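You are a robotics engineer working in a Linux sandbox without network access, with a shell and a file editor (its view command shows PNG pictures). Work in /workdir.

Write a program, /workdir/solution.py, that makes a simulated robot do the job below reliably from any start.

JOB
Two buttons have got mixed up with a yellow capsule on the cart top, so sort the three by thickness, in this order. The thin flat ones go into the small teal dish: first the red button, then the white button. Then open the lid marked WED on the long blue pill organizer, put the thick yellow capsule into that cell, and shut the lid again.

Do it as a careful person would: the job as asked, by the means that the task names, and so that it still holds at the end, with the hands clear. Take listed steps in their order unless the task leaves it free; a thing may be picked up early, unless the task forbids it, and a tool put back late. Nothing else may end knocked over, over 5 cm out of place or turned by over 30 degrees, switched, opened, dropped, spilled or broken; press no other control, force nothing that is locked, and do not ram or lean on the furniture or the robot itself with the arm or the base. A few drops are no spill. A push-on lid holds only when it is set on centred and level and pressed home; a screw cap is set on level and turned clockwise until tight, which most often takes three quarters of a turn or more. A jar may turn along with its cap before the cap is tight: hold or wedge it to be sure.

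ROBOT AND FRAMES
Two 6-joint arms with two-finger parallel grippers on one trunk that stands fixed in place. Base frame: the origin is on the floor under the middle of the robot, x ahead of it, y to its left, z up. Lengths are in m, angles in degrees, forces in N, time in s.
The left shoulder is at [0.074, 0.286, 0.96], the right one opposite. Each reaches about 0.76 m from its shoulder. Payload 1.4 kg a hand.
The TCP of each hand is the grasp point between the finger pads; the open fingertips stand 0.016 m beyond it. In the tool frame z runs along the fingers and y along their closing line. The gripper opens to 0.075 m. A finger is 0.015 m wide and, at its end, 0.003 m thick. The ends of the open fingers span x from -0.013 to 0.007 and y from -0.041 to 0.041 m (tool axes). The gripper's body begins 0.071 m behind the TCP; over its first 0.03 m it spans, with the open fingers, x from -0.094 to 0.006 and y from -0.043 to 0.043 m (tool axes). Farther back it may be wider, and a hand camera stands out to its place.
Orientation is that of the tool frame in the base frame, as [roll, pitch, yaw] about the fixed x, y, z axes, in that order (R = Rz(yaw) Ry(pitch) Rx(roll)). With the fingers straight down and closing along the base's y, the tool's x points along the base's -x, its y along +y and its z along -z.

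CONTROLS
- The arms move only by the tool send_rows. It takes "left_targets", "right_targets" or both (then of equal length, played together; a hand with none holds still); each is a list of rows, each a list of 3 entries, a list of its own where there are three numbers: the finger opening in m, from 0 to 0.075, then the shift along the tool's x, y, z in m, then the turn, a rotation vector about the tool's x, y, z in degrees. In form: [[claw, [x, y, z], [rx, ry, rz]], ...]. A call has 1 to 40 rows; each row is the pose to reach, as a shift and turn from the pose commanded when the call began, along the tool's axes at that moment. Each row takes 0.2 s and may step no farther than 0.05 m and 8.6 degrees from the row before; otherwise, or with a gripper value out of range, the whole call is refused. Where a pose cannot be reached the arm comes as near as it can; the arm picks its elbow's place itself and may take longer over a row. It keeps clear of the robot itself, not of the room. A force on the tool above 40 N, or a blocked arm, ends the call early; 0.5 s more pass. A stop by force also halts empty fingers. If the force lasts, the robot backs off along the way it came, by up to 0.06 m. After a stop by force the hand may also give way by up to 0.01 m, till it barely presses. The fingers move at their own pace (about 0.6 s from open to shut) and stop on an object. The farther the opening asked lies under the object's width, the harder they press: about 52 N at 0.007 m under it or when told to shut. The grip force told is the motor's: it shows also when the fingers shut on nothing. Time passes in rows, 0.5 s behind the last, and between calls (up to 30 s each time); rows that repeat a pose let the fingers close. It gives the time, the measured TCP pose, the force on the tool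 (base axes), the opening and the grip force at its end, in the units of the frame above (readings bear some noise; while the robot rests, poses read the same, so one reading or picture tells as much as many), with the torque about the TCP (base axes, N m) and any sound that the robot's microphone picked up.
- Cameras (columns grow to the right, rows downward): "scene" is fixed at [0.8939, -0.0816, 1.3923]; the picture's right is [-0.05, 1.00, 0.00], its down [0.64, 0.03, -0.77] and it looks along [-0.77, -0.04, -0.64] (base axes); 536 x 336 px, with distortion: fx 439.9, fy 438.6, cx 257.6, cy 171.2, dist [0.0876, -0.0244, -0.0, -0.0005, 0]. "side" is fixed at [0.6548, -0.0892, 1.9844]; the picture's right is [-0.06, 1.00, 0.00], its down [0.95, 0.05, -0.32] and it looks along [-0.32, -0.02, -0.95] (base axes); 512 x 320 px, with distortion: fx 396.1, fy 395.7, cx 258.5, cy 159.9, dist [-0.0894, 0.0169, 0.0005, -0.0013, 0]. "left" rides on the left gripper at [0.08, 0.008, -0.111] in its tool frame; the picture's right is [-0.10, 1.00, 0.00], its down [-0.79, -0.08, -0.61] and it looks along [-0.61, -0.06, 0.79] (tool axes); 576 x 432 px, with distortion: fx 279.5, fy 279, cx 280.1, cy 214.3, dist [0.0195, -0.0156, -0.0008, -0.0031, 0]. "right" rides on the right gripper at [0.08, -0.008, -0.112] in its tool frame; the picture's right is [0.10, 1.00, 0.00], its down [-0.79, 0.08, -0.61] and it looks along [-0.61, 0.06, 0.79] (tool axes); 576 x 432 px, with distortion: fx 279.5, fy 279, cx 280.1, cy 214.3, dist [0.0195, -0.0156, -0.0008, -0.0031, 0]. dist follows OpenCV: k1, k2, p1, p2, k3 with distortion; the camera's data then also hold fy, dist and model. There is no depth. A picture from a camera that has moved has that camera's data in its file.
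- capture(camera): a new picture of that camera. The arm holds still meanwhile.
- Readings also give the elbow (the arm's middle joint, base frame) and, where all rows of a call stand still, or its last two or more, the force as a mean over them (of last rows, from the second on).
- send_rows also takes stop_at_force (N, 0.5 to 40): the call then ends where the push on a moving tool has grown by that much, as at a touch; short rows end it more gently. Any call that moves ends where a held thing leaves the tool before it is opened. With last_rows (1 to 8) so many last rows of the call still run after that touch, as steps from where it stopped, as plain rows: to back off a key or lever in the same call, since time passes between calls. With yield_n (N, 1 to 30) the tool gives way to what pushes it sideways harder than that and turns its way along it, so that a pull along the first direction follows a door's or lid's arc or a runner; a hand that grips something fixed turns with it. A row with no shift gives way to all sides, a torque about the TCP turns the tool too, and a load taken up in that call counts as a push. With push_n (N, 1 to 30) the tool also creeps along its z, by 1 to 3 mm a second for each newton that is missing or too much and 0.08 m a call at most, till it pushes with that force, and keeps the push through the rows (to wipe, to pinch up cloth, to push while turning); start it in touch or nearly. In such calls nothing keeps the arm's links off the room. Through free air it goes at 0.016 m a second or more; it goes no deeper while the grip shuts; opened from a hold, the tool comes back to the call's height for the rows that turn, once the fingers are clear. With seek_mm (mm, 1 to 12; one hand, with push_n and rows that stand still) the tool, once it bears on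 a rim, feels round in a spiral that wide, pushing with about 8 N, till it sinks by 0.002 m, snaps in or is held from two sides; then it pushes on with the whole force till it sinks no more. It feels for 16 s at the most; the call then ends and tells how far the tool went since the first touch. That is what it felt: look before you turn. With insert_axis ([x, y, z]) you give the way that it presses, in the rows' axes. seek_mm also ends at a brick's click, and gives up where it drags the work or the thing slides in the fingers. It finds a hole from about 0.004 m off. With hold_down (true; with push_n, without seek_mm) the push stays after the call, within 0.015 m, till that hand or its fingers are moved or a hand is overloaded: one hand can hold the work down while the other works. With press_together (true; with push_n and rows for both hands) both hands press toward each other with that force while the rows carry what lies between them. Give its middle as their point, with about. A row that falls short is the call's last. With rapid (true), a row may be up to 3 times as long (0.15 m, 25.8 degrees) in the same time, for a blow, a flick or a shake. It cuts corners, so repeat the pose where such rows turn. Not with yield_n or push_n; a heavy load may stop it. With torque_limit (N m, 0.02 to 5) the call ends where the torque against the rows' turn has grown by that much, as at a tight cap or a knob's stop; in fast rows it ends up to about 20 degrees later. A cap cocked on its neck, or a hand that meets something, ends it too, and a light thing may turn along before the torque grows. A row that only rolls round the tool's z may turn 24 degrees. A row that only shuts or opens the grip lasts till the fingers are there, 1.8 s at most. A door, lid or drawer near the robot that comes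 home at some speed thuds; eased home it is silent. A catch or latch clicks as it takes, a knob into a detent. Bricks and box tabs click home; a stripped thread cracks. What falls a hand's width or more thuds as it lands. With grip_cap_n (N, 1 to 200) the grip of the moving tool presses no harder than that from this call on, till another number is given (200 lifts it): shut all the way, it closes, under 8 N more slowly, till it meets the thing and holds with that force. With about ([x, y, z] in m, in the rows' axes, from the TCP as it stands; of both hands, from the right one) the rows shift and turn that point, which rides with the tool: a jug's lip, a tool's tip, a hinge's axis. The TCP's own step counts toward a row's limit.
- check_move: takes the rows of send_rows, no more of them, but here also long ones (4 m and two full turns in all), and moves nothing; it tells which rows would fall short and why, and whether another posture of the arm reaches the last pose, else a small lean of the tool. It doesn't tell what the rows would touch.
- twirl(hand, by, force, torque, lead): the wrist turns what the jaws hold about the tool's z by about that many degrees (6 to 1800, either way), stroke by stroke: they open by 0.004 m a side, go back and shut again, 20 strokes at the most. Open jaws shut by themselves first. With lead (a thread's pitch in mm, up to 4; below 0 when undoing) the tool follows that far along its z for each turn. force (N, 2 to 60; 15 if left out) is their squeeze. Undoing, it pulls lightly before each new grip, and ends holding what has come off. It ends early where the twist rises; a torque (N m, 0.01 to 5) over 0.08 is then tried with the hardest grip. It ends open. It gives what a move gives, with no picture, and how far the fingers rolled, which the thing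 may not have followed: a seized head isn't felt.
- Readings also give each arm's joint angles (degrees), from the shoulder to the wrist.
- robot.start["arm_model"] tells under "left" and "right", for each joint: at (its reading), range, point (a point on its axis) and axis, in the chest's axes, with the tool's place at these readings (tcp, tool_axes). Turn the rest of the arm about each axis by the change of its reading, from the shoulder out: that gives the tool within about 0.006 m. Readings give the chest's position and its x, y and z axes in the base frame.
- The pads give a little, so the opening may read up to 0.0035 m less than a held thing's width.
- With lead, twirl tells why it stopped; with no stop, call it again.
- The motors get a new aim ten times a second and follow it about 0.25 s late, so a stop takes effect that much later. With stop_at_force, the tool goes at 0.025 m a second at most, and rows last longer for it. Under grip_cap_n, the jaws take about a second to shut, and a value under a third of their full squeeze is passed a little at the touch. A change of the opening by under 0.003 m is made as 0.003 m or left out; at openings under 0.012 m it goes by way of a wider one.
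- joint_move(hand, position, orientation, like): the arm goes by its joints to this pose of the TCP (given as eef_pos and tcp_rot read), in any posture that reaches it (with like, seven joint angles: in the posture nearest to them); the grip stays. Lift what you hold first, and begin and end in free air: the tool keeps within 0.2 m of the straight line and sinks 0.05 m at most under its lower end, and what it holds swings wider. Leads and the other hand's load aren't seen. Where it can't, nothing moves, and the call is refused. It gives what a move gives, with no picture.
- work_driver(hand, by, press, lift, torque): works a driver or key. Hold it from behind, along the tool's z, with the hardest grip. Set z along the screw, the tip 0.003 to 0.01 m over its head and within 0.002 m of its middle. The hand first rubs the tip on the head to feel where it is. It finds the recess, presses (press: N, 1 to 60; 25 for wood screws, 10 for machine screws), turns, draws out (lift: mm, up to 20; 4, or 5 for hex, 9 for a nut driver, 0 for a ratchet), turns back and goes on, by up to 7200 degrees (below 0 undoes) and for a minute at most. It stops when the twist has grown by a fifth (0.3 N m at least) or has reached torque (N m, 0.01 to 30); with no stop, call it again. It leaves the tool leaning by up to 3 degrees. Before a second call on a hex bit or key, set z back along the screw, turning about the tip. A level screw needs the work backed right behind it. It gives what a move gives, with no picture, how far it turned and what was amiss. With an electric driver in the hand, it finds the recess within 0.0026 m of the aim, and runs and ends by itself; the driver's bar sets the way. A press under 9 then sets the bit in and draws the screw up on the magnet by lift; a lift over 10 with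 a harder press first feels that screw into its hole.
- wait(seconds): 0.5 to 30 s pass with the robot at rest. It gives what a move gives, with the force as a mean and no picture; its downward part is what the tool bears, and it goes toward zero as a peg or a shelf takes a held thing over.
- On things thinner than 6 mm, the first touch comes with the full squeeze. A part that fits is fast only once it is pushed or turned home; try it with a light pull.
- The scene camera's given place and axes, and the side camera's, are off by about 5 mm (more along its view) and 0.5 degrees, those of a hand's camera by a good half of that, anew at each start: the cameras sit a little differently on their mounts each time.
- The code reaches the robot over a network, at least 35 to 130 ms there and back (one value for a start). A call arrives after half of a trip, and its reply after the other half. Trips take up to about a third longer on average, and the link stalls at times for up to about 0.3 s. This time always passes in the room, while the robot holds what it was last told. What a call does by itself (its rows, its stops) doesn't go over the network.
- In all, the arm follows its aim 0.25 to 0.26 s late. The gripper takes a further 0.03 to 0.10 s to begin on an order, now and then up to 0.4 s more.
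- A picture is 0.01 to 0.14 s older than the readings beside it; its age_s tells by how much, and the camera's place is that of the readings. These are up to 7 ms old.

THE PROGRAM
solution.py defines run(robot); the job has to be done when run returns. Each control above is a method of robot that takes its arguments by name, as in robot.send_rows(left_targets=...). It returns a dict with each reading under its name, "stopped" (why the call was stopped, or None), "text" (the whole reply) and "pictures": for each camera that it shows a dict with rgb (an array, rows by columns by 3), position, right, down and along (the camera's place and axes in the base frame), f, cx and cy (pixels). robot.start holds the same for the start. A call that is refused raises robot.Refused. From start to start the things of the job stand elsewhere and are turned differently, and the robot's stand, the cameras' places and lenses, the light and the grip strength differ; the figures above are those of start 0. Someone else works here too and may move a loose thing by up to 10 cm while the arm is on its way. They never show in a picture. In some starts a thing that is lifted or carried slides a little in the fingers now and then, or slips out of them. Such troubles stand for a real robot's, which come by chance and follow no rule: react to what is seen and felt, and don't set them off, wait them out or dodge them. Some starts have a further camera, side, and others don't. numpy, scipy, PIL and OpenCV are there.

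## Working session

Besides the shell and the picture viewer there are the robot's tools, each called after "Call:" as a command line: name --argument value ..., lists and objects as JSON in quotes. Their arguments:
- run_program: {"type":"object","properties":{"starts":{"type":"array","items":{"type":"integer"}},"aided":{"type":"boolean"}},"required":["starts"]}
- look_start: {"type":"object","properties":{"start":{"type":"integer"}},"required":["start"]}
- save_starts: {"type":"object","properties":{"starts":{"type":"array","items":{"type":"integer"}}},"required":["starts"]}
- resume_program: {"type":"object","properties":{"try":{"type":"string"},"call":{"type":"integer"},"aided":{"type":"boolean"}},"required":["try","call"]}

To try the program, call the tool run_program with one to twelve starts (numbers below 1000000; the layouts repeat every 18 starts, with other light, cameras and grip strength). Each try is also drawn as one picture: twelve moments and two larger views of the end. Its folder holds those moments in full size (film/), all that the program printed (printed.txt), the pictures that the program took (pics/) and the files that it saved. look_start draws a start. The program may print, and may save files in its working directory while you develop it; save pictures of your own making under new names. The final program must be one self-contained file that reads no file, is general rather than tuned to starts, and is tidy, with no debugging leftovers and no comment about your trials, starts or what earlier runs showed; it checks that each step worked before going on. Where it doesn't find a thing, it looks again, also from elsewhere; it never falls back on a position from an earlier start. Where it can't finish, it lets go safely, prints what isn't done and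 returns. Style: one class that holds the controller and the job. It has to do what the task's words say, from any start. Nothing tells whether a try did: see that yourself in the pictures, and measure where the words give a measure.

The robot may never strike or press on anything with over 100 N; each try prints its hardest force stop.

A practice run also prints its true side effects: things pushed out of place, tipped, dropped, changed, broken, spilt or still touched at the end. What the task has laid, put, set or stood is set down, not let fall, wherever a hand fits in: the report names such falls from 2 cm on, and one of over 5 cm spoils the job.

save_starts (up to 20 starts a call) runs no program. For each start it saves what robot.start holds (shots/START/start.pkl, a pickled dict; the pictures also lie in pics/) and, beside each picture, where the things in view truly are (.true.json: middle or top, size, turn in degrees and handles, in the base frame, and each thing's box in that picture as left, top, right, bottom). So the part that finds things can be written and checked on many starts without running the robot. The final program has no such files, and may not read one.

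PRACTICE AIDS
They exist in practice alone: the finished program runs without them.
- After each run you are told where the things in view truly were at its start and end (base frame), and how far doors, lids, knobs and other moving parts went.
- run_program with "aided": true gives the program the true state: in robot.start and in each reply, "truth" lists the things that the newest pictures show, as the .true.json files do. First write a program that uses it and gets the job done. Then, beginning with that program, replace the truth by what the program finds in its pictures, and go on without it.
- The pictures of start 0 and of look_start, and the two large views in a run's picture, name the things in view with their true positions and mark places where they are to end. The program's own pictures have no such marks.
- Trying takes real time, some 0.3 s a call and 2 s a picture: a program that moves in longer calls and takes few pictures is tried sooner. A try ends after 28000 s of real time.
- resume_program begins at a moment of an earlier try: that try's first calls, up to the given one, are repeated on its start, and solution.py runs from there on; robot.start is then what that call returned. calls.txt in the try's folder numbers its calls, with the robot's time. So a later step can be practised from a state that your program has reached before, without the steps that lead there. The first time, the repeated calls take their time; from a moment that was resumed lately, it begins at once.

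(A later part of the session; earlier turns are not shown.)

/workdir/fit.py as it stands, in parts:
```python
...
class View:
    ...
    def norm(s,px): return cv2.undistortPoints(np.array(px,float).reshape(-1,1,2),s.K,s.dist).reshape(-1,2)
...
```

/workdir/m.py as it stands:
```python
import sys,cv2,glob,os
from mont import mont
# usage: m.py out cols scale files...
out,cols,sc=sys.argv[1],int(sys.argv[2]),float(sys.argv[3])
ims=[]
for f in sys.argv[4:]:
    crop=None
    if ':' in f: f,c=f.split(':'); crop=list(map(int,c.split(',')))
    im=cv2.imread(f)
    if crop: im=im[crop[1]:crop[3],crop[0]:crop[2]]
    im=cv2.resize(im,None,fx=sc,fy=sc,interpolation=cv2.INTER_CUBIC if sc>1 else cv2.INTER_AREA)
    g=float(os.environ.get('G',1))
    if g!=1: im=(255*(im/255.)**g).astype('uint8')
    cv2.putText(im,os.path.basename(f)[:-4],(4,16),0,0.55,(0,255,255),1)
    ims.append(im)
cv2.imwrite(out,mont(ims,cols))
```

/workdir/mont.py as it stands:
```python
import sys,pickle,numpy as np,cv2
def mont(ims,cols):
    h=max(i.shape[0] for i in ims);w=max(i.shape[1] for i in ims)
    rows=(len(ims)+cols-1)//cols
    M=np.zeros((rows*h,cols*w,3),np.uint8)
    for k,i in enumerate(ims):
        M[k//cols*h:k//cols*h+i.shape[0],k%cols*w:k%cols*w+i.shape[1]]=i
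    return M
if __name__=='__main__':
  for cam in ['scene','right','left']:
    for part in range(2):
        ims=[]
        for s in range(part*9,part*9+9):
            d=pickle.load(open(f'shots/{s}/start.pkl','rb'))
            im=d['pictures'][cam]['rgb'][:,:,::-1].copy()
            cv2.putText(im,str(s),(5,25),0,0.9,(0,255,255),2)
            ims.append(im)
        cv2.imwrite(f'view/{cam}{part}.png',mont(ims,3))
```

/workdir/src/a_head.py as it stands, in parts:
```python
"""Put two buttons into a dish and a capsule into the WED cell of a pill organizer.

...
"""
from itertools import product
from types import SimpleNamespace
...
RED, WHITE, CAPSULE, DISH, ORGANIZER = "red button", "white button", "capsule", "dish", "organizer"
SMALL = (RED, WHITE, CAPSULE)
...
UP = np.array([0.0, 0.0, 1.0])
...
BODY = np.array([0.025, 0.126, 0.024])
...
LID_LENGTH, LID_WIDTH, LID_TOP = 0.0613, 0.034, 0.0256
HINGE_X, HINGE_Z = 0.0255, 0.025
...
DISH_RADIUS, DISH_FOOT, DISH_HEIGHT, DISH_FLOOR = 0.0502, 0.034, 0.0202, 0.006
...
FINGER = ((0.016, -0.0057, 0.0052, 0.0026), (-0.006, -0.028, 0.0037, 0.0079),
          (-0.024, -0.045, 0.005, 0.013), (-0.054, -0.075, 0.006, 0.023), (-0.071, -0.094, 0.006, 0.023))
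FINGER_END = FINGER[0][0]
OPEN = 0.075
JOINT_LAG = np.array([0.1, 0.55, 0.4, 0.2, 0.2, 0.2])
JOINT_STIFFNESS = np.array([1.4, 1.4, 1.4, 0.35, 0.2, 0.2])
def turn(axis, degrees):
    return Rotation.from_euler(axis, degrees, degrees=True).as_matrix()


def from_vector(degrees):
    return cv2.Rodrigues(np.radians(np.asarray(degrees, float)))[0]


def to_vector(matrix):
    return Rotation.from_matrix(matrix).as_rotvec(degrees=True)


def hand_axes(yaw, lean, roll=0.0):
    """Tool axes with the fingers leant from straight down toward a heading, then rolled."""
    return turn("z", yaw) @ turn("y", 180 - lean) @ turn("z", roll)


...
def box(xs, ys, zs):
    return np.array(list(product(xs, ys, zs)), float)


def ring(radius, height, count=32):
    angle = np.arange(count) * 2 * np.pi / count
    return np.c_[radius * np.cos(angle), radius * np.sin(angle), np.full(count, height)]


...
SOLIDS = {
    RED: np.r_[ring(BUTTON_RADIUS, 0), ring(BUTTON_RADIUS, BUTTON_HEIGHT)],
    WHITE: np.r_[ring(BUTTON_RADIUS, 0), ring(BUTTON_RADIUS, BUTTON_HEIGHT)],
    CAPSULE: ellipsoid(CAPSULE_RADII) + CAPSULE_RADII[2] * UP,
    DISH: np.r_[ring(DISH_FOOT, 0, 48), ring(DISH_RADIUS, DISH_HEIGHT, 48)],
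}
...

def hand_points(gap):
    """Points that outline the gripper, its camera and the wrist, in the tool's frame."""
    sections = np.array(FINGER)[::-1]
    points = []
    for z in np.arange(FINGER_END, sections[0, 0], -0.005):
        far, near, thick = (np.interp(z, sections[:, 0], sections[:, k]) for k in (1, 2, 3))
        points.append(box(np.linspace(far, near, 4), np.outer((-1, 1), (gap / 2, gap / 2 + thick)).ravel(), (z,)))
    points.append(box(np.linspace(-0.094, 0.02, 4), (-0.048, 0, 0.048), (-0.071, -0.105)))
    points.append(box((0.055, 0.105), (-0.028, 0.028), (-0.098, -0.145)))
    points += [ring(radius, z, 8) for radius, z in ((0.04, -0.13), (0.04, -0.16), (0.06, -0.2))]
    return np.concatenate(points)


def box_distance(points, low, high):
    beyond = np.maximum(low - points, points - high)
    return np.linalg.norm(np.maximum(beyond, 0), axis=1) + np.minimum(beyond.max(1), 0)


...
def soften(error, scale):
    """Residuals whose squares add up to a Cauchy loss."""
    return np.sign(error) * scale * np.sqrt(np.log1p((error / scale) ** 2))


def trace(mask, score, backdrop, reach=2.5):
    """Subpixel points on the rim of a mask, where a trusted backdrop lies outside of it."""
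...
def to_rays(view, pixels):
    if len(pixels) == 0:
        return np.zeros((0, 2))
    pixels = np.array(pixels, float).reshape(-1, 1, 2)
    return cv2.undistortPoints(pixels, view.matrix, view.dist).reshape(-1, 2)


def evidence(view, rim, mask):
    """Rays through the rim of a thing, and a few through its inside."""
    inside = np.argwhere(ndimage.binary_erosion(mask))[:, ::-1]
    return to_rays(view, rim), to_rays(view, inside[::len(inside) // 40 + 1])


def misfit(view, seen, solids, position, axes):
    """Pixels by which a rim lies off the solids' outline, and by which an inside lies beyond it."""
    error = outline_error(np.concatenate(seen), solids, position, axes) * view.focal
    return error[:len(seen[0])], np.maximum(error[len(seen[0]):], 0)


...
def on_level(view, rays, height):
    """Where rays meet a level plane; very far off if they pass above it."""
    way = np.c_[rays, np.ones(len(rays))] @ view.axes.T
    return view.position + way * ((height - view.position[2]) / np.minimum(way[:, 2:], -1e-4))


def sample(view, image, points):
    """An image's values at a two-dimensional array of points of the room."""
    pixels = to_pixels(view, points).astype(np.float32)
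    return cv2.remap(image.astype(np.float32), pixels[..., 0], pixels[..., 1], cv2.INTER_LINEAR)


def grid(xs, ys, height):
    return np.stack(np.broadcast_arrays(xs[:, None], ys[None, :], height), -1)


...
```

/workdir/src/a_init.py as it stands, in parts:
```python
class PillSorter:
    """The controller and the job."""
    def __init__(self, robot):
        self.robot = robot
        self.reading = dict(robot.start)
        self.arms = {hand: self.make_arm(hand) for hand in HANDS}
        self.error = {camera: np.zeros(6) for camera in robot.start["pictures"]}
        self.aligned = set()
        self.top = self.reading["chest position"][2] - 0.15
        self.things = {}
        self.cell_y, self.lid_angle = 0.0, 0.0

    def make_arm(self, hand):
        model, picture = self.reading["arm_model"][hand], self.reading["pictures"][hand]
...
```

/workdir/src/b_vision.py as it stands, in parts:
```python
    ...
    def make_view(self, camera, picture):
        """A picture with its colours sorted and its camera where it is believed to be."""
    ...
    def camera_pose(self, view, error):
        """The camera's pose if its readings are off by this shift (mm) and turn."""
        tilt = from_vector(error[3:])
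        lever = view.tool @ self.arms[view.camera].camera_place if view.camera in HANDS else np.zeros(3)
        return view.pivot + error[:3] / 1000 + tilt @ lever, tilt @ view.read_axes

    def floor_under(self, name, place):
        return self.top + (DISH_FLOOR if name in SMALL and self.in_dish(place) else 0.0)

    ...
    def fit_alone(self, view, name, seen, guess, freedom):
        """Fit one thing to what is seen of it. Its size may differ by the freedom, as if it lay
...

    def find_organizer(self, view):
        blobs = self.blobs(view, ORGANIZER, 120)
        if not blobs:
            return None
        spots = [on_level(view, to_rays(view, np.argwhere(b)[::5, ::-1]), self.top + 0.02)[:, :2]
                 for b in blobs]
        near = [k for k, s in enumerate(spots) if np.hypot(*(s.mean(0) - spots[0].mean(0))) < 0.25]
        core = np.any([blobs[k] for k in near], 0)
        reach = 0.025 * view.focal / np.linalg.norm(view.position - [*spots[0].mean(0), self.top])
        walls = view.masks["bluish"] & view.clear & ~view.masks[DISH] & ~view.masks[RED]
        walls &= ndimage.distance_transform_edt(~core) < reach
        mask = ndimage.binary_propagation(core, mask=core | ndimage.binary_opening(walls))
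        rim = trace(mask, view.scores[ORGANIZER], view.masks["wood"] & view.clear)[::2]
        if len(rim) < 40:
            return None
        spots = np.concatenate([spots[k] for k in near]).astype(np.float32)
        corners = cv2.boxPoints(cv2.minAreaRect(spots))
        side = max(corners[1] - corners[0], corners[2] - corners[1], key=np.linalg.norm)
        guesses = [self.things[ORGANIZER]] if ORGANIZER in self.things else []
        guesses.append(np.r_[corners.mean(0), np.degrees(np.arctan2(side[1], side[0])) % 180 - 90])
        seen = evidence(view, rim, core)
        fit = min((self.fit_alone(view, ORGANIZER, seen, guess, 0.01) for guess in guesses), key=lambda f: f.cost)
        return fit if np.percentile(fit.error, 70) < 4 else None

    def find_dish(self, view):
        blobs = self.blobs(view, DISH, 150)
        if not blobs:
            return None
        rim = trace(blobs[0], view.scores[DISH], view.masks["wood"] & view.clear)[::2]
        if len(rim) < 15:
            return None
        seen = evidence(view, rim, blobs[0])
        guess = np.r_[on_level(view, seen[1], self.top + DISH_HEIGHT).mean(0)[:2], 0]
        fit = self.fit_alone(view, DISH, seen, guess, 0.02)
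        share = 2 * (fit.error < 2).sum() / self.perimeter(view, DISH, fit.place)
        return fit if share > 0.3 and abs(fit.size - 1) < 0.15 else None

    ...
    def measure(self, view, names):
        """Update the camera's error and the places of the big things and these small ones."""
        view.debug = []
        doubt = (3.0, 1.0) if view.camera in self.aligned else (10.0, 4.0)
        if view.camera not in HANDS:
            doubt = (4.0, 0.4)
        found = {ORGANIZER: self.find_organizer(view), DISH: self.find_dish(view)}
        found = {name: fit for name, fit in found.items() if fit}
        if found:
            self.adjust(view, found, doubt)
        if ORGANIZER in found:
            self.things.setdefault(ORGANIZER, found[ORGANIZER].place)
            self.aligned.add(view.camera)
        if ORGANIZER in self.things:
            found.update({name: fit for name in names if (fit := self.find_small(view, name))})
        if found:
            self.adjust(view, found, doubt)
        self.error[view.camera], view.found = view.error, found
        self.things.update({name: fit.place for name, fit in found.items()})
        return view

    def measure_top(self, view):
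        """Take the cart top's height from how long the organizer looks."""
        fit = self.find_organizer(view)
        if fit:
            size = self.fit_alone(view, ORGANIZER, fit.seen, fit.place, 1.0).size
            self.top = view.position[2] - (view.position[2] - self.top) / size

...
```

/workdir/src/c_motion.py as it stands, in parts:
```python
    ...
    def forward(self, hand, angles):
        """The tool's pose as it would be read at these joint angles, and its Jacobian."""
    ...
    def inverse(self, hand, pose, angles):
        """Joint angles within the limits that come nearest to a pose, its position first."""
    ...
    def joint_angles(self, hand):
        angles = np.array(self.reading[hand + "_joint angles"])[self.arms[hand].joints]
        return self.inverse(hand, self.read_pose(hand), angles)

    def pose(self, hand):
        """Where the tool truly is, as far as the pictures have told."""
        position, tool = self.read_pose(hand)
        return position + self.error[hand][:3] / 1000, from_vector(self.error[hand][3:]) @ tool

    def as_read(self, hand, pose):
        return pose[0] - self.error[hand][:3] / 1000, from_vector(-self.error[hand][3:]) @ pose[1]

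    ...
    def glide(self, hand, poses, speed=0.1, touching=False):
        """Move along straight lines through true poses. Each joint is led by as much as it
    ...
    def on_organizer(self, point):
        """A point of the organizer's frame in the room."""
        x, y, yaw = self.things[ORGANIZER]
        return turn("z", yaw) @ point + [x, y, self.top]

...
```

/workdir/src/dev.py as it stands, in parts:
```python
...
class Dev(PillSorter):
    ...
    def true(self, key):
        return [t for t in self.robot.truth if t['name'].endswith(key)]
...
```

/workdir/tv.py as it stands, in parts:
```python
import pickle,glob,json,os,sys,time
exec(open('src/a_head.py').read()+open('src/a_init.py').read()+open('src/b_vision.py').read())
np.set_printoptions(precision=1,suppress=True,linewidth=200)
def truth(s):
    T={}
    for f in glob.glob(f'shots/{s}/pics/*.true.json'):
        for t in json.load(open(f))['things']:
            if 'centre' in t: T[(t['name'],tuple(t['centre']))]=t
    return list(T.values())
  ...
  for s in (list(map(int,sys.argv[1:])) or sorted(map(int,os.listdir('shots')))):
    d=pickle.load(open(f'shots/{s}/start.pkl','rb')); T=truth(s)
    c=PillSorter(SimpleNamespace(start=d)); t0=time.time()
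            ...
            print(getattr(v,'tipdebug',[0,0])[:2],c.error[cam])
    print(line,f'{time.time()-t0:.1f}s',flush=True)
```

```bash
cd /workdir && python3 - <<'E'
import re
s=open('src/a_head.py').read()
old=s[s.index('def hand_points(gap):'):s.index('def box_distance')]
new='''@lru_cache
def hand_points(gap):
    """Points that outline the gripper, its camera and the wrist, in the tool's frame."""
    sections = np.array(FINGER)[::-1]
    points = []
    for z in np.arange(FINGER_END, sections[0, 0], -0.005):
        far, near, thick = (np.interp(z, sections[:, 0], sections[:, k]) for k in (1, 2, 3))
        points.append(box(np.linspace(far, near, 4), np.outer((-1, 1), (gap / 2, gap / 2 + thick)).ravel(), (z,)))
    points.append(box(np.linspace(-0.094, 0.02, 7), np.linspace(-0.048, 0.048, 7), (-0.071, -0.088, -0.105)))
    points.append(box((0.055, 0.08, 0.105), np.linspace(-0.028, 0.028, 4), np.linspace(-0.098, -0.145, 4)))
    points += [ring(radius, z, 12) for radius, z in ((0.04, -0.13), (0.04, -0.16), (0.06, -0.2))]
    return np.concatenate(points)


def tip_pose(point, axes, tip=TIP):
    """The pose that brings a point of the tool, by default between the fingertips, to a place."""
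    return point - axes @ tip, axes


def shifted(pose, shift):
    return pose[0] + shift, pose[1]


'''
s=s.replace(old,new)
s=s.replace('from itertools import product','from functools import lru_cache\nfrom itertools import product')
s=s.replace('FINGER_END = FINGER[0][0]\n','FINGER_END = FINGER[0][0]\nTIP = np.array([0.0, 0.0, FINGER_END])\n')
open('src/a_head.py','w').write(s)

s=open('src/a_init.py').read()
s=s.replace("        self.cell_y, self.lid_angle = 0.0, 0.0\n","        self.cell_y, self.lid_angle = 0.0, 0.0\n        self.free_to = -np.inf\n")
open('src/a_init.py','w').write(s)

s=open('src/b_vision.py').read()
old=s[s.index('    def find_organizer(self, view):'):s.index('    def find_dish')]
new='''    def trace_organizer(self, view):
        """What is seen of the organizer, and its blue pixels as points at the height of its lids."""
        blobs = self.blobs(view, ORGANIZER, 120)
        if not blobs:
            return None, None
        spots = [on_level(view, to_rays(view, np.argwhere(b)[::5, ::-1]), self.top + 0.02)[:, :2]
                 for b in blobs]
        near = [k for k, s in enumerate(spots) if np.hypot(*(s.mean(0) - spots[0].mean(0))) < 0.25]
        core = np.any([blobs[k] for k in near], 0)
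        reach = 0.025 * view.focal / np.linalg.norm(view.position - [*spots[0].mean(0), self.top])
        walls = view.masks["bluish"] & view.clear & ~view.masks[DISH] & ~view.masks[RED]
        walls &= ndimage.distance_transform_edt(~core) < reach
        mask = ndimage.binary_propagation(core, mask=core | ndimage.binary_opening(walls))
        rim = trace(mask, view.scores[ORGANIZER], view.masks["wood"] & view.clear)[::2]
        if len(rim) < 40:
            return None, None
        return evidence(view, rim, core), np.concatenate([spots[k] for k in near])

    def find_organizer(self, view):
        """Fit the organizer from where it last was, or anew if that is clearly better."""
        seen, spots = self.trace_organizer(view)
        if not seen:
            return None
        corners = cv2.boxPoints(cv2.minAreaRect(spots.astype(np.float32)))
        side = max(corners[1] - corners[0], corners[2] - corners[1], key=np.linalg.norm)
        guess = np.r_[corners.mean(0), np.degrees(np.arctan2(side[1], side[0])) % 180 - 90]
        fit = self.fit_alone(view, ORGANIZER, seen, guess, 0.01)
        if ORGANIZER in self.things:
            unmoved = self.fit_alone(view, ORGANIZER, seen, self.things[ORGANIZER], 0.01)
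            fit = unmoved if unmoved.cost < 1.1 * fit.cost + 10 else fit
        return fit if np.percentile(fit.error, 70) < 4 else None

'''
s=s.replace(old,new)
s=s.replace('''    def measure_top(self, view):''','''    def align(self, view):
        """Correct a hand camera's error across the organizer, from so near that its ends may be
        hidden. Tells whether the organizer still is where it was."""
        seen, before = self.trace_organizer(view)[0], view.error
        if not seen:
            return True
        solids = self.solids(ORGANIZER, self.things[ORGANIZER], self.top)

        def residuals(error, width):
            pixels = np.concatenate(misfit(view, seen, solids, *self.camera_pose(view, error)))
            return np.r_[soften(pixels, width) * 15 / np.sqrt(len(seen[0])),
                         (error - before) / [2.0, 0.3, 2.0, 0.7, 0.7, 0.7]]

        for width in (8.0, 0.8):
            view.error = least_squares(residuals, view.error, args=(width,), max_nfev=20).x
        view.position, view.axes = self.camera_pose(view, view.error)
        error = np.abs(misfit(view, seen, solids, view.position, view.axes)[0])
        view.aligndebug = seen, np.median(error), view.error - before
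        if np.median(error) > 2 or np.abs((view.error - before) / np.repeat([12, 5], 3)).max() > 1:
            return False
        self.error[view.camera] = view.error
        return True

    def measure_room(self, view):
        """Note how far to the left the cart top is seen to be bare."""
        x, y, _ = self.things[ORGANIZER]
        ys = y + BODY[1] + np.arange(0, 0.3, 0.003)
        bare = sample(view, view.masks["wood"], grid(x + np.arange(0, 0.14, 0.005), ys, self.top)).mean(0) > 0.3
        self.free_to = max(self.free_to, ys[np.argmin(np.r_[bare[:-1], False])])

    def measure_top(self, view):''')
s=s.replace('''        self.things.update({name: fit.place for name, fit in found.items()})
        return view
''','''        self.things.update({name: fit.place for name, fit in found.items()})
        if ORGANIZER in found:
            self.measure_room(view)
        return view
''')
open('src/b_vision.py','w').write(s)
E
cat > src/d_plan.py <<'E'

    # ---- Planning ----

    def reach(self, hand, pose):
        """Joint angles for a true pose, and the degrees that they have to spare (below 0: out of reach)."""
        arm, (position, tool) = self.arms[hand], self.as_read(hand, pose)
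        angles = self.inverse(hand, (position, tool), np.r_[arm.angles[:-1], 0.0])
        reached = self.forward(hand, angles)
        miss = 1000 * np.linalg.norm(reached[0] - position) + np.linalg.norm(to_vector(reached[1] @ tool.T))
        return angles, np.abs(angles[:, None] - arm.limits).min() - miss

    def clearance(self, pose, gap, ignored=()):
        """How far a hand keeps from the things, and with more room from whatever stands on the left."""
        points = hand_points(gap) @ pose[1].T + pose[0]
        beside = np.c_[self.things[ORGANIZER][0] - 0.1 - points[:, 0], self.free_to - points[:, 1]]
        room = [box_distance(beside, -np.inf, 0.0) - 0.012, points[hand_points(gap)[:, 2] < -0.03, 2] - self.top]
        for name, place in self.things.items():
            if name in ignored:
                continue
            local = (points - [*place[:2], self.floor_under(name, place)]) @ turn("z", place[2])
            upright = np.c_[np.hypot(local[:, 0], local[:, 1]), local[:, 2]]
            if name == ORGANIZER:
                room.append(box_distance(local, [HINGE_X - LID_LENGTH, -BODY[1], -1], [*BODY[:2], LID_TOP]))
                on_lid = (local - [HINGE_X, self.cell_y, HINGE_Z]) @ turn("y", self.lid_angle)
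                room.append(box_distance(on_lid, [-LID_LENGTH, -LID_WIDTH / 2, -0.001], [0, LID_WIDTH / 2, 0.001]))
            elif name == DISH:
                room.append(box_distance(upright, [DISH_FOOT + 0.006, -1], [DISH_RADIUS, DISH_HEIGHT]))
            else:
                room.append(box_distance(local, np.r_[SOLIDS[name].min(0)[:2], -1], SOLIDS[name].max(0)))
        return min(distances.min() for distances in room)

    def choose(self, hand, options, ignored=(), spare=8.0):
        """The option whose pose the hand reaches with the most clearance and the least cost."""
        for option in options:
            option.room = self.clearance(option.pose, option.gap, ignored)
            option.merit = 1000 * min(option.room, 0.012) - option.cost
        best = None
        for option in sorted(options, key=lambda o: -o.merit):
            if option.room < 0.001 or best and option.merit <= best.merit:
                continue
            left_over = self.reach(hand, option.pose)[1]
            option.merit -= max(spare - left_over, 0)
            if left_over > 2 and (not best or option.merit > best.merit):
                best = option
        return best

    def travel(self, hand, goal, height=0.05, ignored=()):
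        """Go up, across and down to a true pose, by the lowest way that keeps clear."""
        start, first, last = self.pose(hand), self.joint_angles(hand), self.reach(hand, goal)[0]
        tilt = from_vector(self.error[hand][3:])
        shares = np.linspace(0, 1, 13)
        spins = [tilt @ self.forward(hand, first + share * (last - first))[1] for share in shares]
        tips = [pose[0] + pose[1] @ TIP for pose in (start, goal)]
        best, best_merit = None, -np.inf
        for rise, pull in product((0, 0.02, 0.05, 0.08), (0, 0.04, 0.08)):
            way = tips[0] + np.outer(shares, tips[1] - tips[0]) - np.outer(np.sin(np.pi * shares), [pull, 0, 0])
            way[:, 2] = np.maximum(way[:, 2], self.top + height + rise)
            poses = [tip_pose(*pair) for pair in zip(way, spins)]
            rooms = [self.clearance(pose, self.arms[hand].gap, ignored) for pose in poses]
            merit = np.minimum(rooms, 0.012).sum() - 0.05 * rise - 0.06 * pull
            if merit > best_merit:
                best, best_merit = poses, merit
        return self.glide(hand, best + [goal], 0.12)
E
cat > t3.py <<'E'
__name__='x'
exec(open('tv.py').read().replace("open('src/b_vision.py').read()","open('src/b_vision.py').read()+open('src/c_motion.py').read()+open('src/d_plan.py').read()"))
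for s in sorted(map(int,os.listdir('shots'))):
    d=pickle.load(open(f'shots/{s}/start.pkl','rb')); T=truth(s)
    c=PillSorter(SimpleNamespace(start=d))
    for k in range(2): c.measure_top(c.make_view('scene',d['pictures']['scene']))
    wall=[t for t in T if 'bracket' in t['name']]
    o=[t for t in T if t['name'].endswith('organizer')][0]['centre']
    line=f'{s} wall {wall[0]["centre"][1]-0.094-o[1] if wall else 0:.3f}'
    for cam in ['scene','right','left']:
        c.free_to=-1
        c.measure(c.make_view(cam,d['pictures'][cam]),())
        line+=f' {cam} {c.free_to-c.things[ORGANIZER][1]:.3f}'
    print(line,flush=True)
E
python3 t3.py
```

```text
0 wall 0.267 scene 0.126 right 0.285 left 0.195
1 wall 0.184 scene 0.204 right 0.126 left 0.180
2 wall 0.181 scene 0.204 right 0.126 left 0.183
3 wall 0.220 scene 0.246 right 0.126 left 0.177
4 wall 0.173 scene 0.192 right 0.126 left 0.171
5 wall 0.140 scene 0.159 right 0.126 left 0.150
6 wall 0.143 scene 0.162 right -1.201 left 0.192
7 wall 0.220 scene 0.126 right 0.126 left 0.198
8 wall 0.177 scene 0.246 right 0.126 left 0.192
9 wall 0.220 scene 0.243 right 0.246 left 0.180
10 wall 0.220 scene 0.249 right 0.126 left 0.159
11 wall 0.220 scene 0.240 right 0.126 left 0.162
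12 wall 0.220 scene 0.243 right 0.126 left 0.201
13 wall 0.220 scene 0.237 right 0.126 left 0.126
14 wall 0.263 scene 0.288 right 0.126 left 0.234
15 wall 0.187 scene 0.207 right 0.126 left 0.204
16 wall 0.165 scene 0.183 right 0.126 left 0.195
17 wall 0.220 scene 0.249 right 0.126 left 0.177
100 wall 0.220 scene 0.318 right 0.126 left 0.177
101 wall 0.220 scene 0.126 right 0.126 left 0.177
102 wall 0.220 scene 0.126 right 0.126 left 0.207
103 wall 0.220 scene 0.126 right 0.126 left 0.174
104 wall 0.263 scene 0.126 right 0.126 left 0.198
105 wall 0.187 scene 0.126 right 0.126 left 0.132
106 wall 0.165 scene 0.183 right 0.126 left 0.180
107 wall 0.220 scene 0.243 right 0.240 left 0.147
108 wall 0.267 scene 0.297 right 0.126 left 0.204
109 wall 0.184 scene 0.207 right 0.126 left 0.171
110 wall 0.181 scene 0.207 right 0.207 left 0.141
111 wall 0.220 scene 0.240 right 0.126 left 0.165
112 wall 0.173 scene 0.198 right 0.126 left 0.126
113 wall 0.140 scene 0.126 right 0.126 left 0.198
114 wall 0.143 scene 0.126 right 0.159 left 0.174
115 wall 0.220 scene 0.249 right 0.126 left 0.219
116 wall 0.177 scene 0.204 right 0.126 left 0.210
117 wall 0.220 scene 0.126 right 0.252 left 0.228
118 wall 0.220 scene 0.243 right 0.246 left 0.201
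119 wall 0.220 scene 0.126 right 0.126 left 0.204
120 wall 0.220 scene 0.240 right 0.126 left 0.177
121 wall 0.220 scene 0.243 right 0.126 left 0.150
122 wall 0.263 scene 0.285 right 0.294 left 0.210
123 wall 0.187 scene 0.210 right 0.126 left 0.198
124 wall 0.165 scene 0.183 right 0.126 left 0.156
125 wall 0.220 scene 0.240 right 0.246 left 0.219
126 wall 0.267 scene 0.291 right 0.297 left 0.234
127 wall 0.184 scene 0.204 right 0.216 left 0.168
128 wall 0.181 scene 0.207 right 0.126 left 0.162
129 wall 0.220 scene 0.246 right 0.126 left 0.144
130 wall 0.173 scene 0.201 right 0.126 left 0.129
131 wall 0.140 scene 0.159 right 0.126 left 0.150
132 wall 0.143 scene 0.168 right 0.171 left 0.201
133 wall 0.220 scene 0.237 right 0.126 left 0.216
134 wall 0.177 scene 0.195 right 0.126 left 0.192
135 wall 0.220 scene 0.240 right 0.252 left 0.150
136 wall 0.220 scene 0.240 right 0.126 left 0.159
137 wall 0.220 scene 0.126 right 0.126 left 0.162
138 wall 0.220 scene 0.240 right 0.126 left 0.204
139 wall 0.220 scene 0.237 right 0.126 left 0.141
```

```bash
cd /workdir && G=0.7 python3 m.py view/a.png 3 0.9 shots/113/pics/*_left.png shots/6/pics/*_left.png shots/133/pics/*_left.png shots/8/pics/*_scene.png shots/100/pics/*_scene.png shots/5/pics/*_scene.png; grep -l microwave shots/*/pics/*.true.json | head -3; python3 - <<'E'
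import json,glob
names=set()
for f in glob.glob('/workdir/shots/*/pics/*.true.json'):
    for t in json.load(open(f))['things']: names.add(t['name'])
print(names)
E
```

```text
shots/0/pics/000_left.true.json
shots/0/pics/000_right.true.json
shots/0/pics/000_scene.true.json
{'morning pill organizer saturday lid', 'cart leaf bracket', 'morning pill organizer thursday lid', 'utensil carousel', 'microwave timer', 'morning pill organizer wednesday lid', 'coat button', 'morning pill organizer', 'microwave power dial', 'fish oil capsule', 'utensil carousel turntable', 'morning pill organizer tuesday lid', 'morning pill organizer sunday lid', 'pill dish', 'morning pill organizer monday lid', 'lid', 'morning pill organizer friday lid', 'morning pill organizer wednesday cell'}
```

View /workdir/view/a.png

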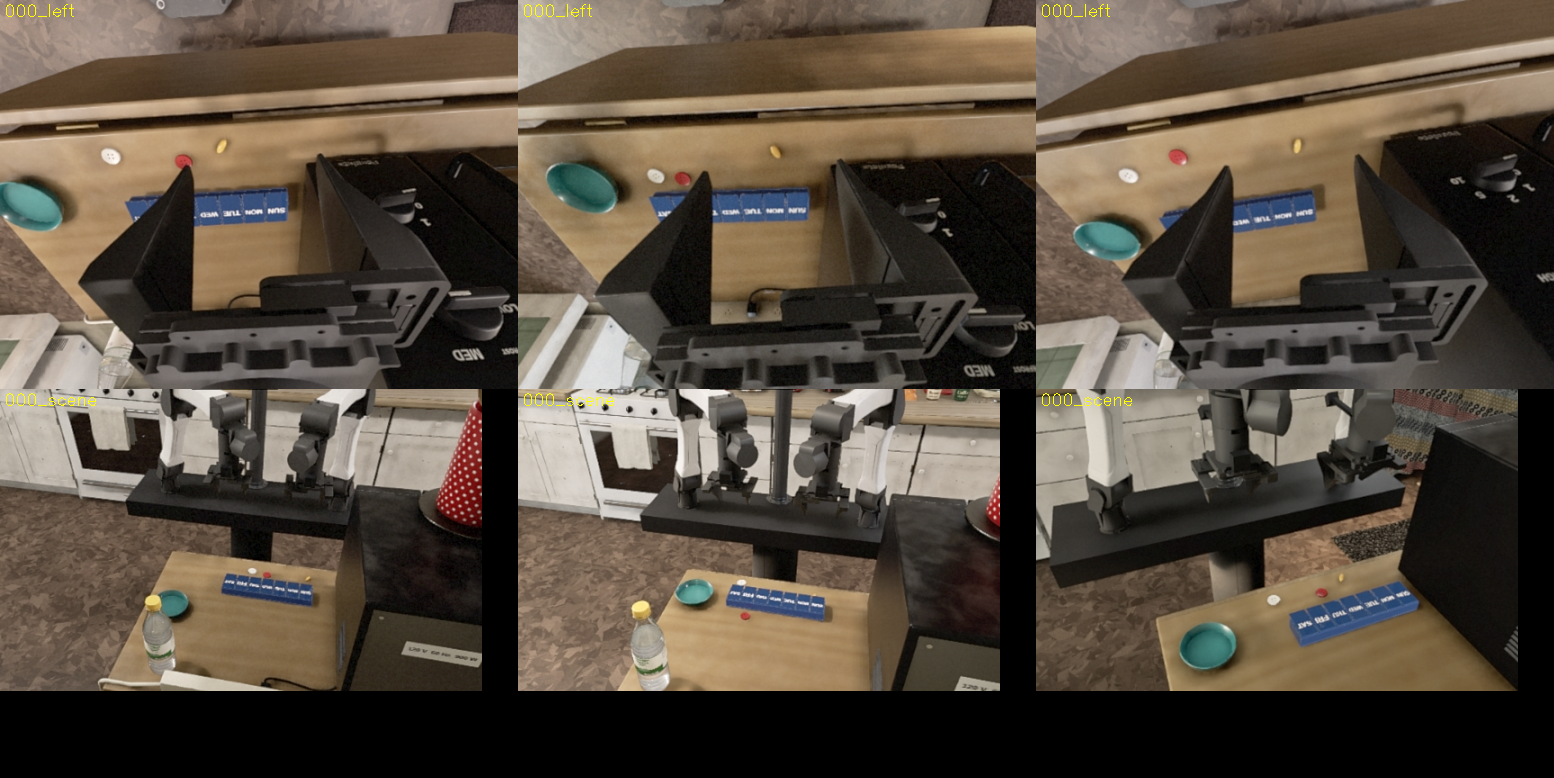

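```bash
cd /workdir && python3 - <<'E'
s=open('src/b_vision.py').read()
old=s[s.index('    def measure_room'):s.index('    def measure_top')]
new='''    def measure_room(self, view):
        """Note how far to the left the cart top is seen to be bare. Mirrored wood looks darker."""
        x, y, _ = self.things[ORGANIZER]
        ys = y + np.arange(0, 0.43, 0.003)
        wood = sample(view, view.masks["wood"] * view.rgb[..., 0], grid(x + np.arange(0, 0.14, 0.005), ys, self.top))
        bare = (wood > 0.72 * np.percentile(wood[:, ys < y + BODY[1]], 85)).mean(0) > 0.2
        self.free_to = max(self.free_to, ys[np.argmin(np.r_[(bare | (ys < y + BODY[1] + 0.01))[:-1], False])])

'''
s=s.replace(old,new)
open('src/b_vision.py','w').write(s)
E
python3 t3.py | awk '{w=$3; m=$5; if($7>m)m=$7; if($9>m)m=$9; printf "%s:%.0f(%.0f) ", $1,(m-w)*1000,w*1000}'
```

```text
0:21(267) 1:26(184) 2:2(181) 3:2(220) 4:4(173) 5:16(140) 6:-2(143) 7:-22(220) 8:6(177) 9:5(220) 10:32(220) 11:32(220) 12:-1(220) 13:-1(220) 14:34(263) 15:5(187) 16:6(165) 17:-4(220) 100:35(220) 101:-43(220) 102:-13(220) 103:-46(220) 104:-65(263) 105:-49(187) 106:6(165) 107:23(220) 108:0(267) 109:29(184) 110:20(181) 111:2(220) 112:1(173) 113:25(140) 114:19(143) 115:2(220) 116:3(177) 117:8(220) 118:2(220) 119:-16(220) 120:-1(220) 121:-1(220) 122:4(263) 123:2(187) 124:3(165) 125:29(220) 126:30(267) 127:32(184) 128:2(181) 129:2(220) 130:1(173) 131:4(140) 132:10(143) 133:2(220) 134:27(177) 135:5(220) 136:32(220) 137:-58(220) 138:2(220) 139:-1(220) 
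```

```bash
cd /workdir && cat > src/d_plan.py <<'E'

    # ---- Planning ----

    def reach(self, hand, pose):
        """Joint angles for a true pose, and the degrees that they have to spare (below 0: out of reach)."""
        arm, (position, tool) = self.arms[hand], self.as_read(hand, pose)
        angles = self.inverse(hand, (position, tool), np.r_[arm.angles[:-1], 0.0])
        reached = self.forward(hand, angles)
        miss = 1000 * np.linalg.norm(reached[0] - position) + np.linalg.norm(to_vector(reached[1] @ tool.T))
        return angles, np.abs(angles[:, None] - arm.limits).min() - miss

    def clearance(self, pose, gap, ignored):
        """How far a hand keeps from the things, and its body from the cart top."""
        points = hand_points(gap) @ pose[1].T + pose[0]
        room = [points[hand_points(gap)[:, 2] < -0.03, 2] - self.top]
        for name, place in self.things.items():
            if name in ignored:
                continue
            local = (points - [*place[:2], self.floor_under(name, place)]) @ from_vector(place[2] * UP)
            if name == ORGANIZER:
                on_lid = (local - [HINGE_X, self.cell_y, HINGE_Z]) @ turn("y", self.lid_angle)
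                room.append(box_distance(local, [HINGE_X - LID_LENGTH, -BODY[1], -1], [*BODY[:2], LID_TOP]))
                room.append(box_distance(on_lid, [-LID_LENGTH, -LID_WIDTH / 2, 0], [0, LID_WIDTH / 2, 0]))
            elif name == DISH:
                upright = np.c_[np.hypot(local[:, 0], local[:, 1]), local[:, 2]]
                room.append(box_distance(upright, [DISH_FOOT + 0.006, -1], [DISH_RADIUS, DISH_HEIGHT]))
            else:
                room.append(box_distance(local, np.r_[SOLIDS[name].min(0)[:2], -1], SOLIDS[name].max(0)))
        return min(distances.min() for distances in room)

    def crowding(self, pose, gap):
        """How far a hand comes into the zone around whatever stands on the left of the cart top."""
        points = hand_points(gap) @ pose[1].T + pose[0]
        outside = np.c_[self.things[ORGANIZER][0] - 0.1 - points[:, 0], self.free_to - points[:, 1]]
        return max(0.055 - box_distance(outside, -np.inf, 0.0).min(), 0.0)

    def choose(self, hand, options, ignored=(), spare=8.0):
        """The option whose pose the hand reaches with the most room and at the least cost."""
        for option in options:
            option.room = self.clearance(option.pose, option.gap, ignored)
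            option.merit = 1000 * min(option.room, 0.012) - 250 * self.crowding(option.pose, option.gap) - option.cost
        best = None
        for option in sorted(options, key=lambda o: -o.merit):
            if option.room < 0.001 or best and option.merit <= best.merit:
                continue
            left_over = self.reach(hand, option.pose)[1]
            option.merit -= max(spare - left_over, 0)
            option.left_over = left_over
            if left_over > 2 and (not best or option.merit > best.merit):
                best = option
        return best

    def travel(self, hand, goal, height=0.05, ignored=()):
        """Go up, across and down to a true pose, by the lowest way that keeps clear."""
        start, first, last = self.pose(hand), self.joint_angles(hand), self.reach(hand, goal)[0]
        tilt, gap = from_vector(self.error[hand][3:]), self.arms[hand].gap
        shares = np.linspace(0, 1, 13)
        spins = [tilt @ self.forward(hand, first + share * (last - first))[1] for share in shares]
        tips = [pose[0] + pose[1] @ TIP for pose in (start, goal)]
        best, best_merit = None, -np.inf
        for rise, pull in product((0, 0.02, 0.05, 0.08), (0, 0.04, 0.08)):
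            way = tips[0] + np.outer(shares, tips[1] - tips[0]) - np.outer(np.sin(np.pi * shares), [pull, 0, 0])
            way[:, 2] = np.maximum(way[:, 2], self.top + height + rise)
            poses = [tip_pose(*pair) for pair in zip(way, spins)]
            rooms = [min(self.clearance(p, gap, ignored), 0.012) - 0.25 * self.crowding(p, gap) for p in poses]
            merit = sum(rooms) - 0.1 * rise - 0.15 * pull
            if merit > best_merit:
                best, best_merit = poses, merit
        return self.glide(hand, best + [goal], 0.12)

    def plan_grasp(self, hand, name):
        """A pose with the fingertips on the cart top on either side of a small thing."""
        x, y, yaw = self.things[name]
        point = np.array([x, y, self.floor_under(name, self.things[name])])
        headings = [(heading, 0) for heading in range(-150, 151, 15)]
        if name == CAPSULE:
            headings = [((yaw + skew + flip + 180) % 360 - 180, skew)
                        for skew in (0, -12, 12, -24, 24, -36, 36) for flip in (0, 180)]
        gaps = (0.034, 0.024) if name == CAPSULE else (0.046, 0.036)
        return self.choose(hand, [
            SimpleNamespace(hand=hand, gap=gap, heading=heading, lean=lean,
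                            pose=tip_pose(point, hand_axes(heading, lean)),
                            cost=0.15 * abs(lean - 12) + 0.02 * abs(heading) + 0.006 * skew ** 2 + 2 * (gap < gaps[0]))
            for (heading, skew), lean, gap in product(headings, (-6, 3, 12, 20, 28, 36), gaps)], ignored=[name])

    def plan_drop(self, grasp):
        """A pose with the fingertips on the dish's floor, beside what lies there already."""
        middle = np.r_[self.things[DISH][:2], self.top + DISH_FLOOR]
        return self.choose(grasp.hand, [
            SimpleNamespace(gap=0.034, offset=(offset := turn("z", heading) @ [ahead, 0, 0]),
                            pose=tip_pose(middle + offset, hand_axes(heading, lean)),
                            cost=0.25 * abs(lean - grasp.lean) + 0.02 * abs(heading - grasp.heading)
                            + 1000 * sum(max(0.029 - np.hypot(*(place - middle - offset)[:2]), 0)
                                         for name, place in self.things.items() if name in SMALL))
            for heading, lean, ahead in product(range(-60, 91, 15), (3, 12, 20, 28, 36), (-0.015, 0.015))])

    def plan_on_organizer(self, hand, point, gap, poses, ignored=(ORGANIZER,), spare=8.0, tip=TIP):
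        """Tool axes for work at a point of the organizer, out of (heading, lean, roll, cost)."""
        place, yaw = self.on_organizer(point), self.things[ORGANIZER][2]
        best = self.choose(hand, [
            SimpleNamespace(gap=gap, pose=tip_pose(place, hand_axes(yaw + heading, lean, roll), tip), cost=cost,
                            choice=(heading, lean))
            for heading, lean, roll, cost in poses], ignored, spare)
        return best
E
cat > t4.py <<'E'
__name__='x'
exec(open('tv.py').read().replace("open('src/b_vision.py').read()","open('src/b_vision.py').read()+open('src/c_motion.py').read()+open('src/d_plan.py').read()"))
def f(o): return 'NONE' if not o else f"h{o.choice[0] if hasattr(o,'choice') else getattr(o,'heading',0):.0f} l{o.choice[1] if hasattr(o,'choice') else getattr(o,'lean',0)} g{o.gap*1000:.0f} r{o.room*1000:.0f} s{o.left_over:.0f} m{o.merit:.0f}"
for s in range(18):
    d=pickle.load(open(f'shots/{s}/start.pkl','rb')); T=truth(s)
    c=PillSorter(SimpleNamespace(start=d)); c.top=0.8
    g=lambda k:[np.r_[t['centre'][:2],t['yaw']] for t in T if t['name'].endswith(k)]
    c.things={ORGANIZER:g('organizer')[0]*[1,1,0],DISH:g('dish')[0],RED:g('button')[0],WHITE:g('button')[1],CAPSULE:g('capsule')[0]}
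    c.free_to=g('bracket')[0][1]-0.094 if 0 else [t for t in T if 'bracket' in t['name']][0]['centre'][1]-0.094
    t0=time.time(); line=f'{s} y{c.things[ORGANIZER][1]}'
    for n in (RED,WHITE):
        o=c.plan_grasp('right',n); del c.things[n]; p=c.plan_drop(o); c.things[n]=p.pose[0]+p.pose[1]@TIP
        line+=f' | {f(o)} > r{p.room*1000:.0f} s{p.left_over:.0f} m{p.merit:.0f}'
    line+=' | cap '+f(c.plan_grasp('left',CAPSULE))+' / '+f(c.plan_grasp('right',CAPSULE))
    line+='\n     hold '+f(c.plan_on_organizer('right',[-0.018,-0.042,LID_TOP],0,[(h,l,0,.1*abs(h-85)+.3*abs(l-38)) for h in range(60,101,5) for l in (30,34,38,42)],spare=12))
    gap=0.05
    line+=' | hook '+f(c.plan_on_organizer('left',[-0.028,-0.004,0.02],gap,[(h,l,-90,.15*abs(h+5)+.4*abs(l-68)) for h in range(-30,11,5) for l in range(52,73,2)],spare=10,tip=TIP+[0,gap/2,0]))
    line+=' | cell '+f(c.plan_on_organizer('left',[0,0,0.01],0.01,[(0,l,0,.3*abs(l-18)) for l in range(10,41,2)]))
    line+=' | close '+f(c.plan_on_organizer('left',[0.062,0,0.07],0.0,[(0,l,0,.3*abs(l-10)) for l in range(10,51,2)]))
    print(line,f'{time.time()-t0:.1f}s',flush=True)
E
python3 t4.py
```

```text
0 y-0.027 | h0 l12 g46 r46 s56 m12 > r8 s50 m8 | h0 l12 g46 r20 s57 m12 > r4 s46 m4 | cap h-20 l12 g34 r21 s50 m12 / h-20 l12 g34 r21 s33 m12
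     hold h85 l38 g0 r31 s55 m12 | hook h-10 l68 g50 r14 s12 m11 | cell h0 l18 g10 r56 s33 m12 | close h0 l24 g0 r114 s8 m8 0.6s
1 y0.106 | h0 l12 g46 r17 s36 m12 > r8 s29 m8 | h0 l12 g46 r48 s55 m12 > r4 s12 m4 | cap h21 l12 g34 r17 s50 m12 / h21 l12 g34 r17 s24 m12
     hold h85 l38 g0 r46 s59 m12 | hook h-5 l68 g50 r13 s17 m12 | cell h0 l18 g10 r56 s50 m12 | close h0 l12 g0 r118 s12 m11 0.6s
2 y0.059 | h0 l12 g46 r15 s44 m12 > r8 s39 m8 | h0 l12 g46 r14 s44 m12 > r4 s32 m4 | cap h-90 l12 g24 r1 s41 m-6 / h126 l-6 g24 r5 s18 m-3
     hold h85 l38 g0 r34 s58 m12 | hook h-5 l68 g50 r12 s14 m12 | cell h0 l18 g10 r46 s46 m12 | close h0 l16 g0 r117 s13 m10 0.6s
3 y0.02 | h0 l12 g46 r12 s47 m12 > r8 s43 m8 | h0 l12 g46 r45 s52 m12 > r4 s37 m4 | cap h14 l36 g34 r14 s58 m7 / h14 l36 g34 r14 s71 m7
     hold h85 l38 g0 r31 s55 m12 | hook h-5 l68 g50 r11 s13 m11 | cell h0 l18 g10 r43 s35 m12 | close h0 l26 g0 r113 s11 m7 0.6s
4 y0.117 | h0 l12 g46 r14 s37 m12 > r8 s34 m8 | h0 l12 g46 r48 s54 m12 > r4 s25 m4 | cap h-16 l12 g34 r13 s52 m12 / h-16 l12 g34 r13 s22 m12
     hold h85 l38 g0 r31 s58 m12 | hook h-5 l68 g50 r23 s18 m12 | cell h0 l18 g10 r56 s51 m12 | close h0 l12 g0 r118 s15 m11 0.5s
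5 y0.1 | h0 l12 g46 r22 s30 m12 > r8 s52 m8 | h0 l12 g46 r36 s47 m12 > r4 s48 m4 | cap h-34 l-6 g34 r16 s32 m9 / h-22 l20 g34 r41 s14 m8
     hold h85 l38 g0 r48 s59 m12 | hook h0 l68 g50 r16 s13 m10 | cell h0 l18 g10 r56 s50 m12 | close h0 l12 g0 r118 s11 m11 0.5s
6 y0.197 | h0 l28 g36 r2 s36 m-2 > r8 s62 m8 | h0 l36 g46 r14 s58 m8 > r8 s42 m2 | cap h6 l12 g34 r30 s53 m-2 / h42 l36 g34 r31 s11 m-3
     hold h85 l38 g0 r31 s47 m12 | hook h0 l68 g50 r15 s11 m11 | cell h0 l18 g10 r56 s56 m12 | close h0 l10 g0 r118 s19 m12 0.6s
7 y0.07 | h0 l12 g46 r38 s42 m12 > r8 s43 m8 | h0 l12 g46 r41 s49 m12 > r4 s37 m4 | cap h-14 l12 g34 r41 s58 m12 / h-2 l28 g34 r42 s14 m9
     hold h85 l38 g0 r31 s54 m12 | hook h-5 l68 g50 r22 s16 m12 | cell h0 l18 g10 r56 s43 m12 | close h0 l20 g0 r115 s13 m9 0.7s
8 y0.113 | h15 l12 g36 r11 s22 m9 > r8 s23 m8 | h0 l12 g46 r23 s33 m12 > r6 s34 m4 | cap h-19 l12 g34 r14 s59 m-2 / NONE
     hold h85 l38 g0 r51 s58 m12 | hook h-5 l68 g50 r24 s18 m12 | cell h0 l18 g10 r56 s51 m12 | close h0 l12 g0 r118 s14 m11 1.8s
9 y0.12 | h0 l36 g46 r13 s57 m8 > r9 s63 m9 | h0 l12 g46 r22 s53 m12 > r8 s46 m8 | cap h2 l20 g34 r13 s46 m10 / h2 l20 g34 r13 s13 m10
     hold h85 l38 g0 r31 s63 m12 | hook h-5 l68 g50 r14 s12 m12 | cell h0 l18 g10 r56 s56 m12 | close h0 l10 g0 r118 s24 m12 0.6s
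10 y0.07 | h0 l12 g46 r17 s20 m12 > r8 s50 m8 | h0 l12 g46 r13 s48 m12 > r4 s46 m4 | cap h-6 l36 g34 r10 s35 m5 / h-6 l36 g34 r10 s30 m5
     hold h85 l38 g0 r31 s60 m12 | hook h-5 l68 g50 r24 s12 m12 | cell h0 l18 g10 r56 s51 m12 | close h0 l10 g0 r118 s13 m12 0.6s
11 y0.07 | h0 l36 g46 r13 s54 m8 > r9 s45 m9 | h15 l20 g46 r13 s62 m10 > r6 s55 m6 | cap h79 l12 g34 r27 s10 m10 / h91 l12 g34 r29 s22 m10
     hold h85 l38 g0 r31 s60 m12 | hook h-5 l68 g50 r15 s13 m12 | cell h0 l18 g10 r56 s50 m12 | close h0 l10 g0 r118 s9 m12 0.6s
12 y0.07 | h0 l36 g46 r12 s61 m8 > r9 s76 m9 | h0 l12 g46 r12 s45 m12 > r8 s37 m8 | cap h-26 l28 g34 r11 s50 m0 / h94 l20 g24 r10 s15 m2
     hold h85 l38 g0 r32 s58 m12 | hook h-5 l68 g50 r17 s15 m12 | cell h0 l18 g10 r56 s46 m12 | close h0 l16 g0 r117 s11 m10 0.8s
13 y0.12 | h0 l12 g46 r17 s29 m12 > r8 s40 m8 | h0 l12 g46 r48 s53 m12 > r4 s34 m4 | cap h53 l12 g34 r32 s36 m11 / h53 l12 g34 r32 s24 m11
     hold h85 l38 g0 r31 s51 m12 | hook h-5 l68 g50 r15 s20 m12 | cell h0 l18 g10 r56 s47 m12 | close h0 l16 g0 r117 s8 m10 0.6s
14 y-0.023 | h0 l12 g46 r14 s53 m12 > r8 s50 m8 | h0 l12 g46 r17 s58 m12 > r4 s46 m4 | cap h32 l12 g34 r19 s29 m11 / h32 l12 g34 r19 s51 m11
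     hold h85 l38 g0 r31 s55 m12 | hook h-10 l68 g50 r17 s12 m11 | cell h0 l18 g10 r56 s33 m12 | close h0 l20 g0 r115 s6 m7 0.6s
15 y0.103 | h0 l12 g46 r16 s32 m12 > r8 s41 m8 | h0 l12 g46 r18 s50 m12 > r4 s35 m4 | cap h4 l28 g34 r14 s66 m9 / h4 l28 g34 r14 s45 m9
     hold h85 l38 g0 r31 s48 m12 | hook h-5 l68 g50 r14 s19 m12 | cell h0 l18 g10 r46 s43 m12 | close h0 l22 g0 r114 s20 m8 0.6s
16 y0.075 | h0 l28 g46 r13 s51 m10 > r8 s65 m8 | h0 l12 g46 r40 s49 m12 > r8 s40 m8 | cap h14 l12 g34 r35 s49 m10 / h14 l20 g34 r42 s29 m10
     hold h85 l38 g0 r51 s49 m12 | hook h-5 l68 g50 r15 s17 m12 | cell h0 l18 g10 r56 s39 m12 | close h0 l20 g0 r115 s11 m9 0.6s
17 y0.02 | h0 l36 g46 r15 s61 m8 > r9 s76 m9 | h0 l12 g46 r17 s51 m12 > r8 s33 m8 | cap h9 l36 g34 r8 s52 m0 / h9 l36 g34 r8 s63 m0
     hold h85 l38 g0 r51 s57 m12 | hook h-10 l68 g50 r17 s13 m11 | cell h0 l18 g10 r56 s44 m12 | close h0 l16 g0 r117 s10 m10 0.6s
```

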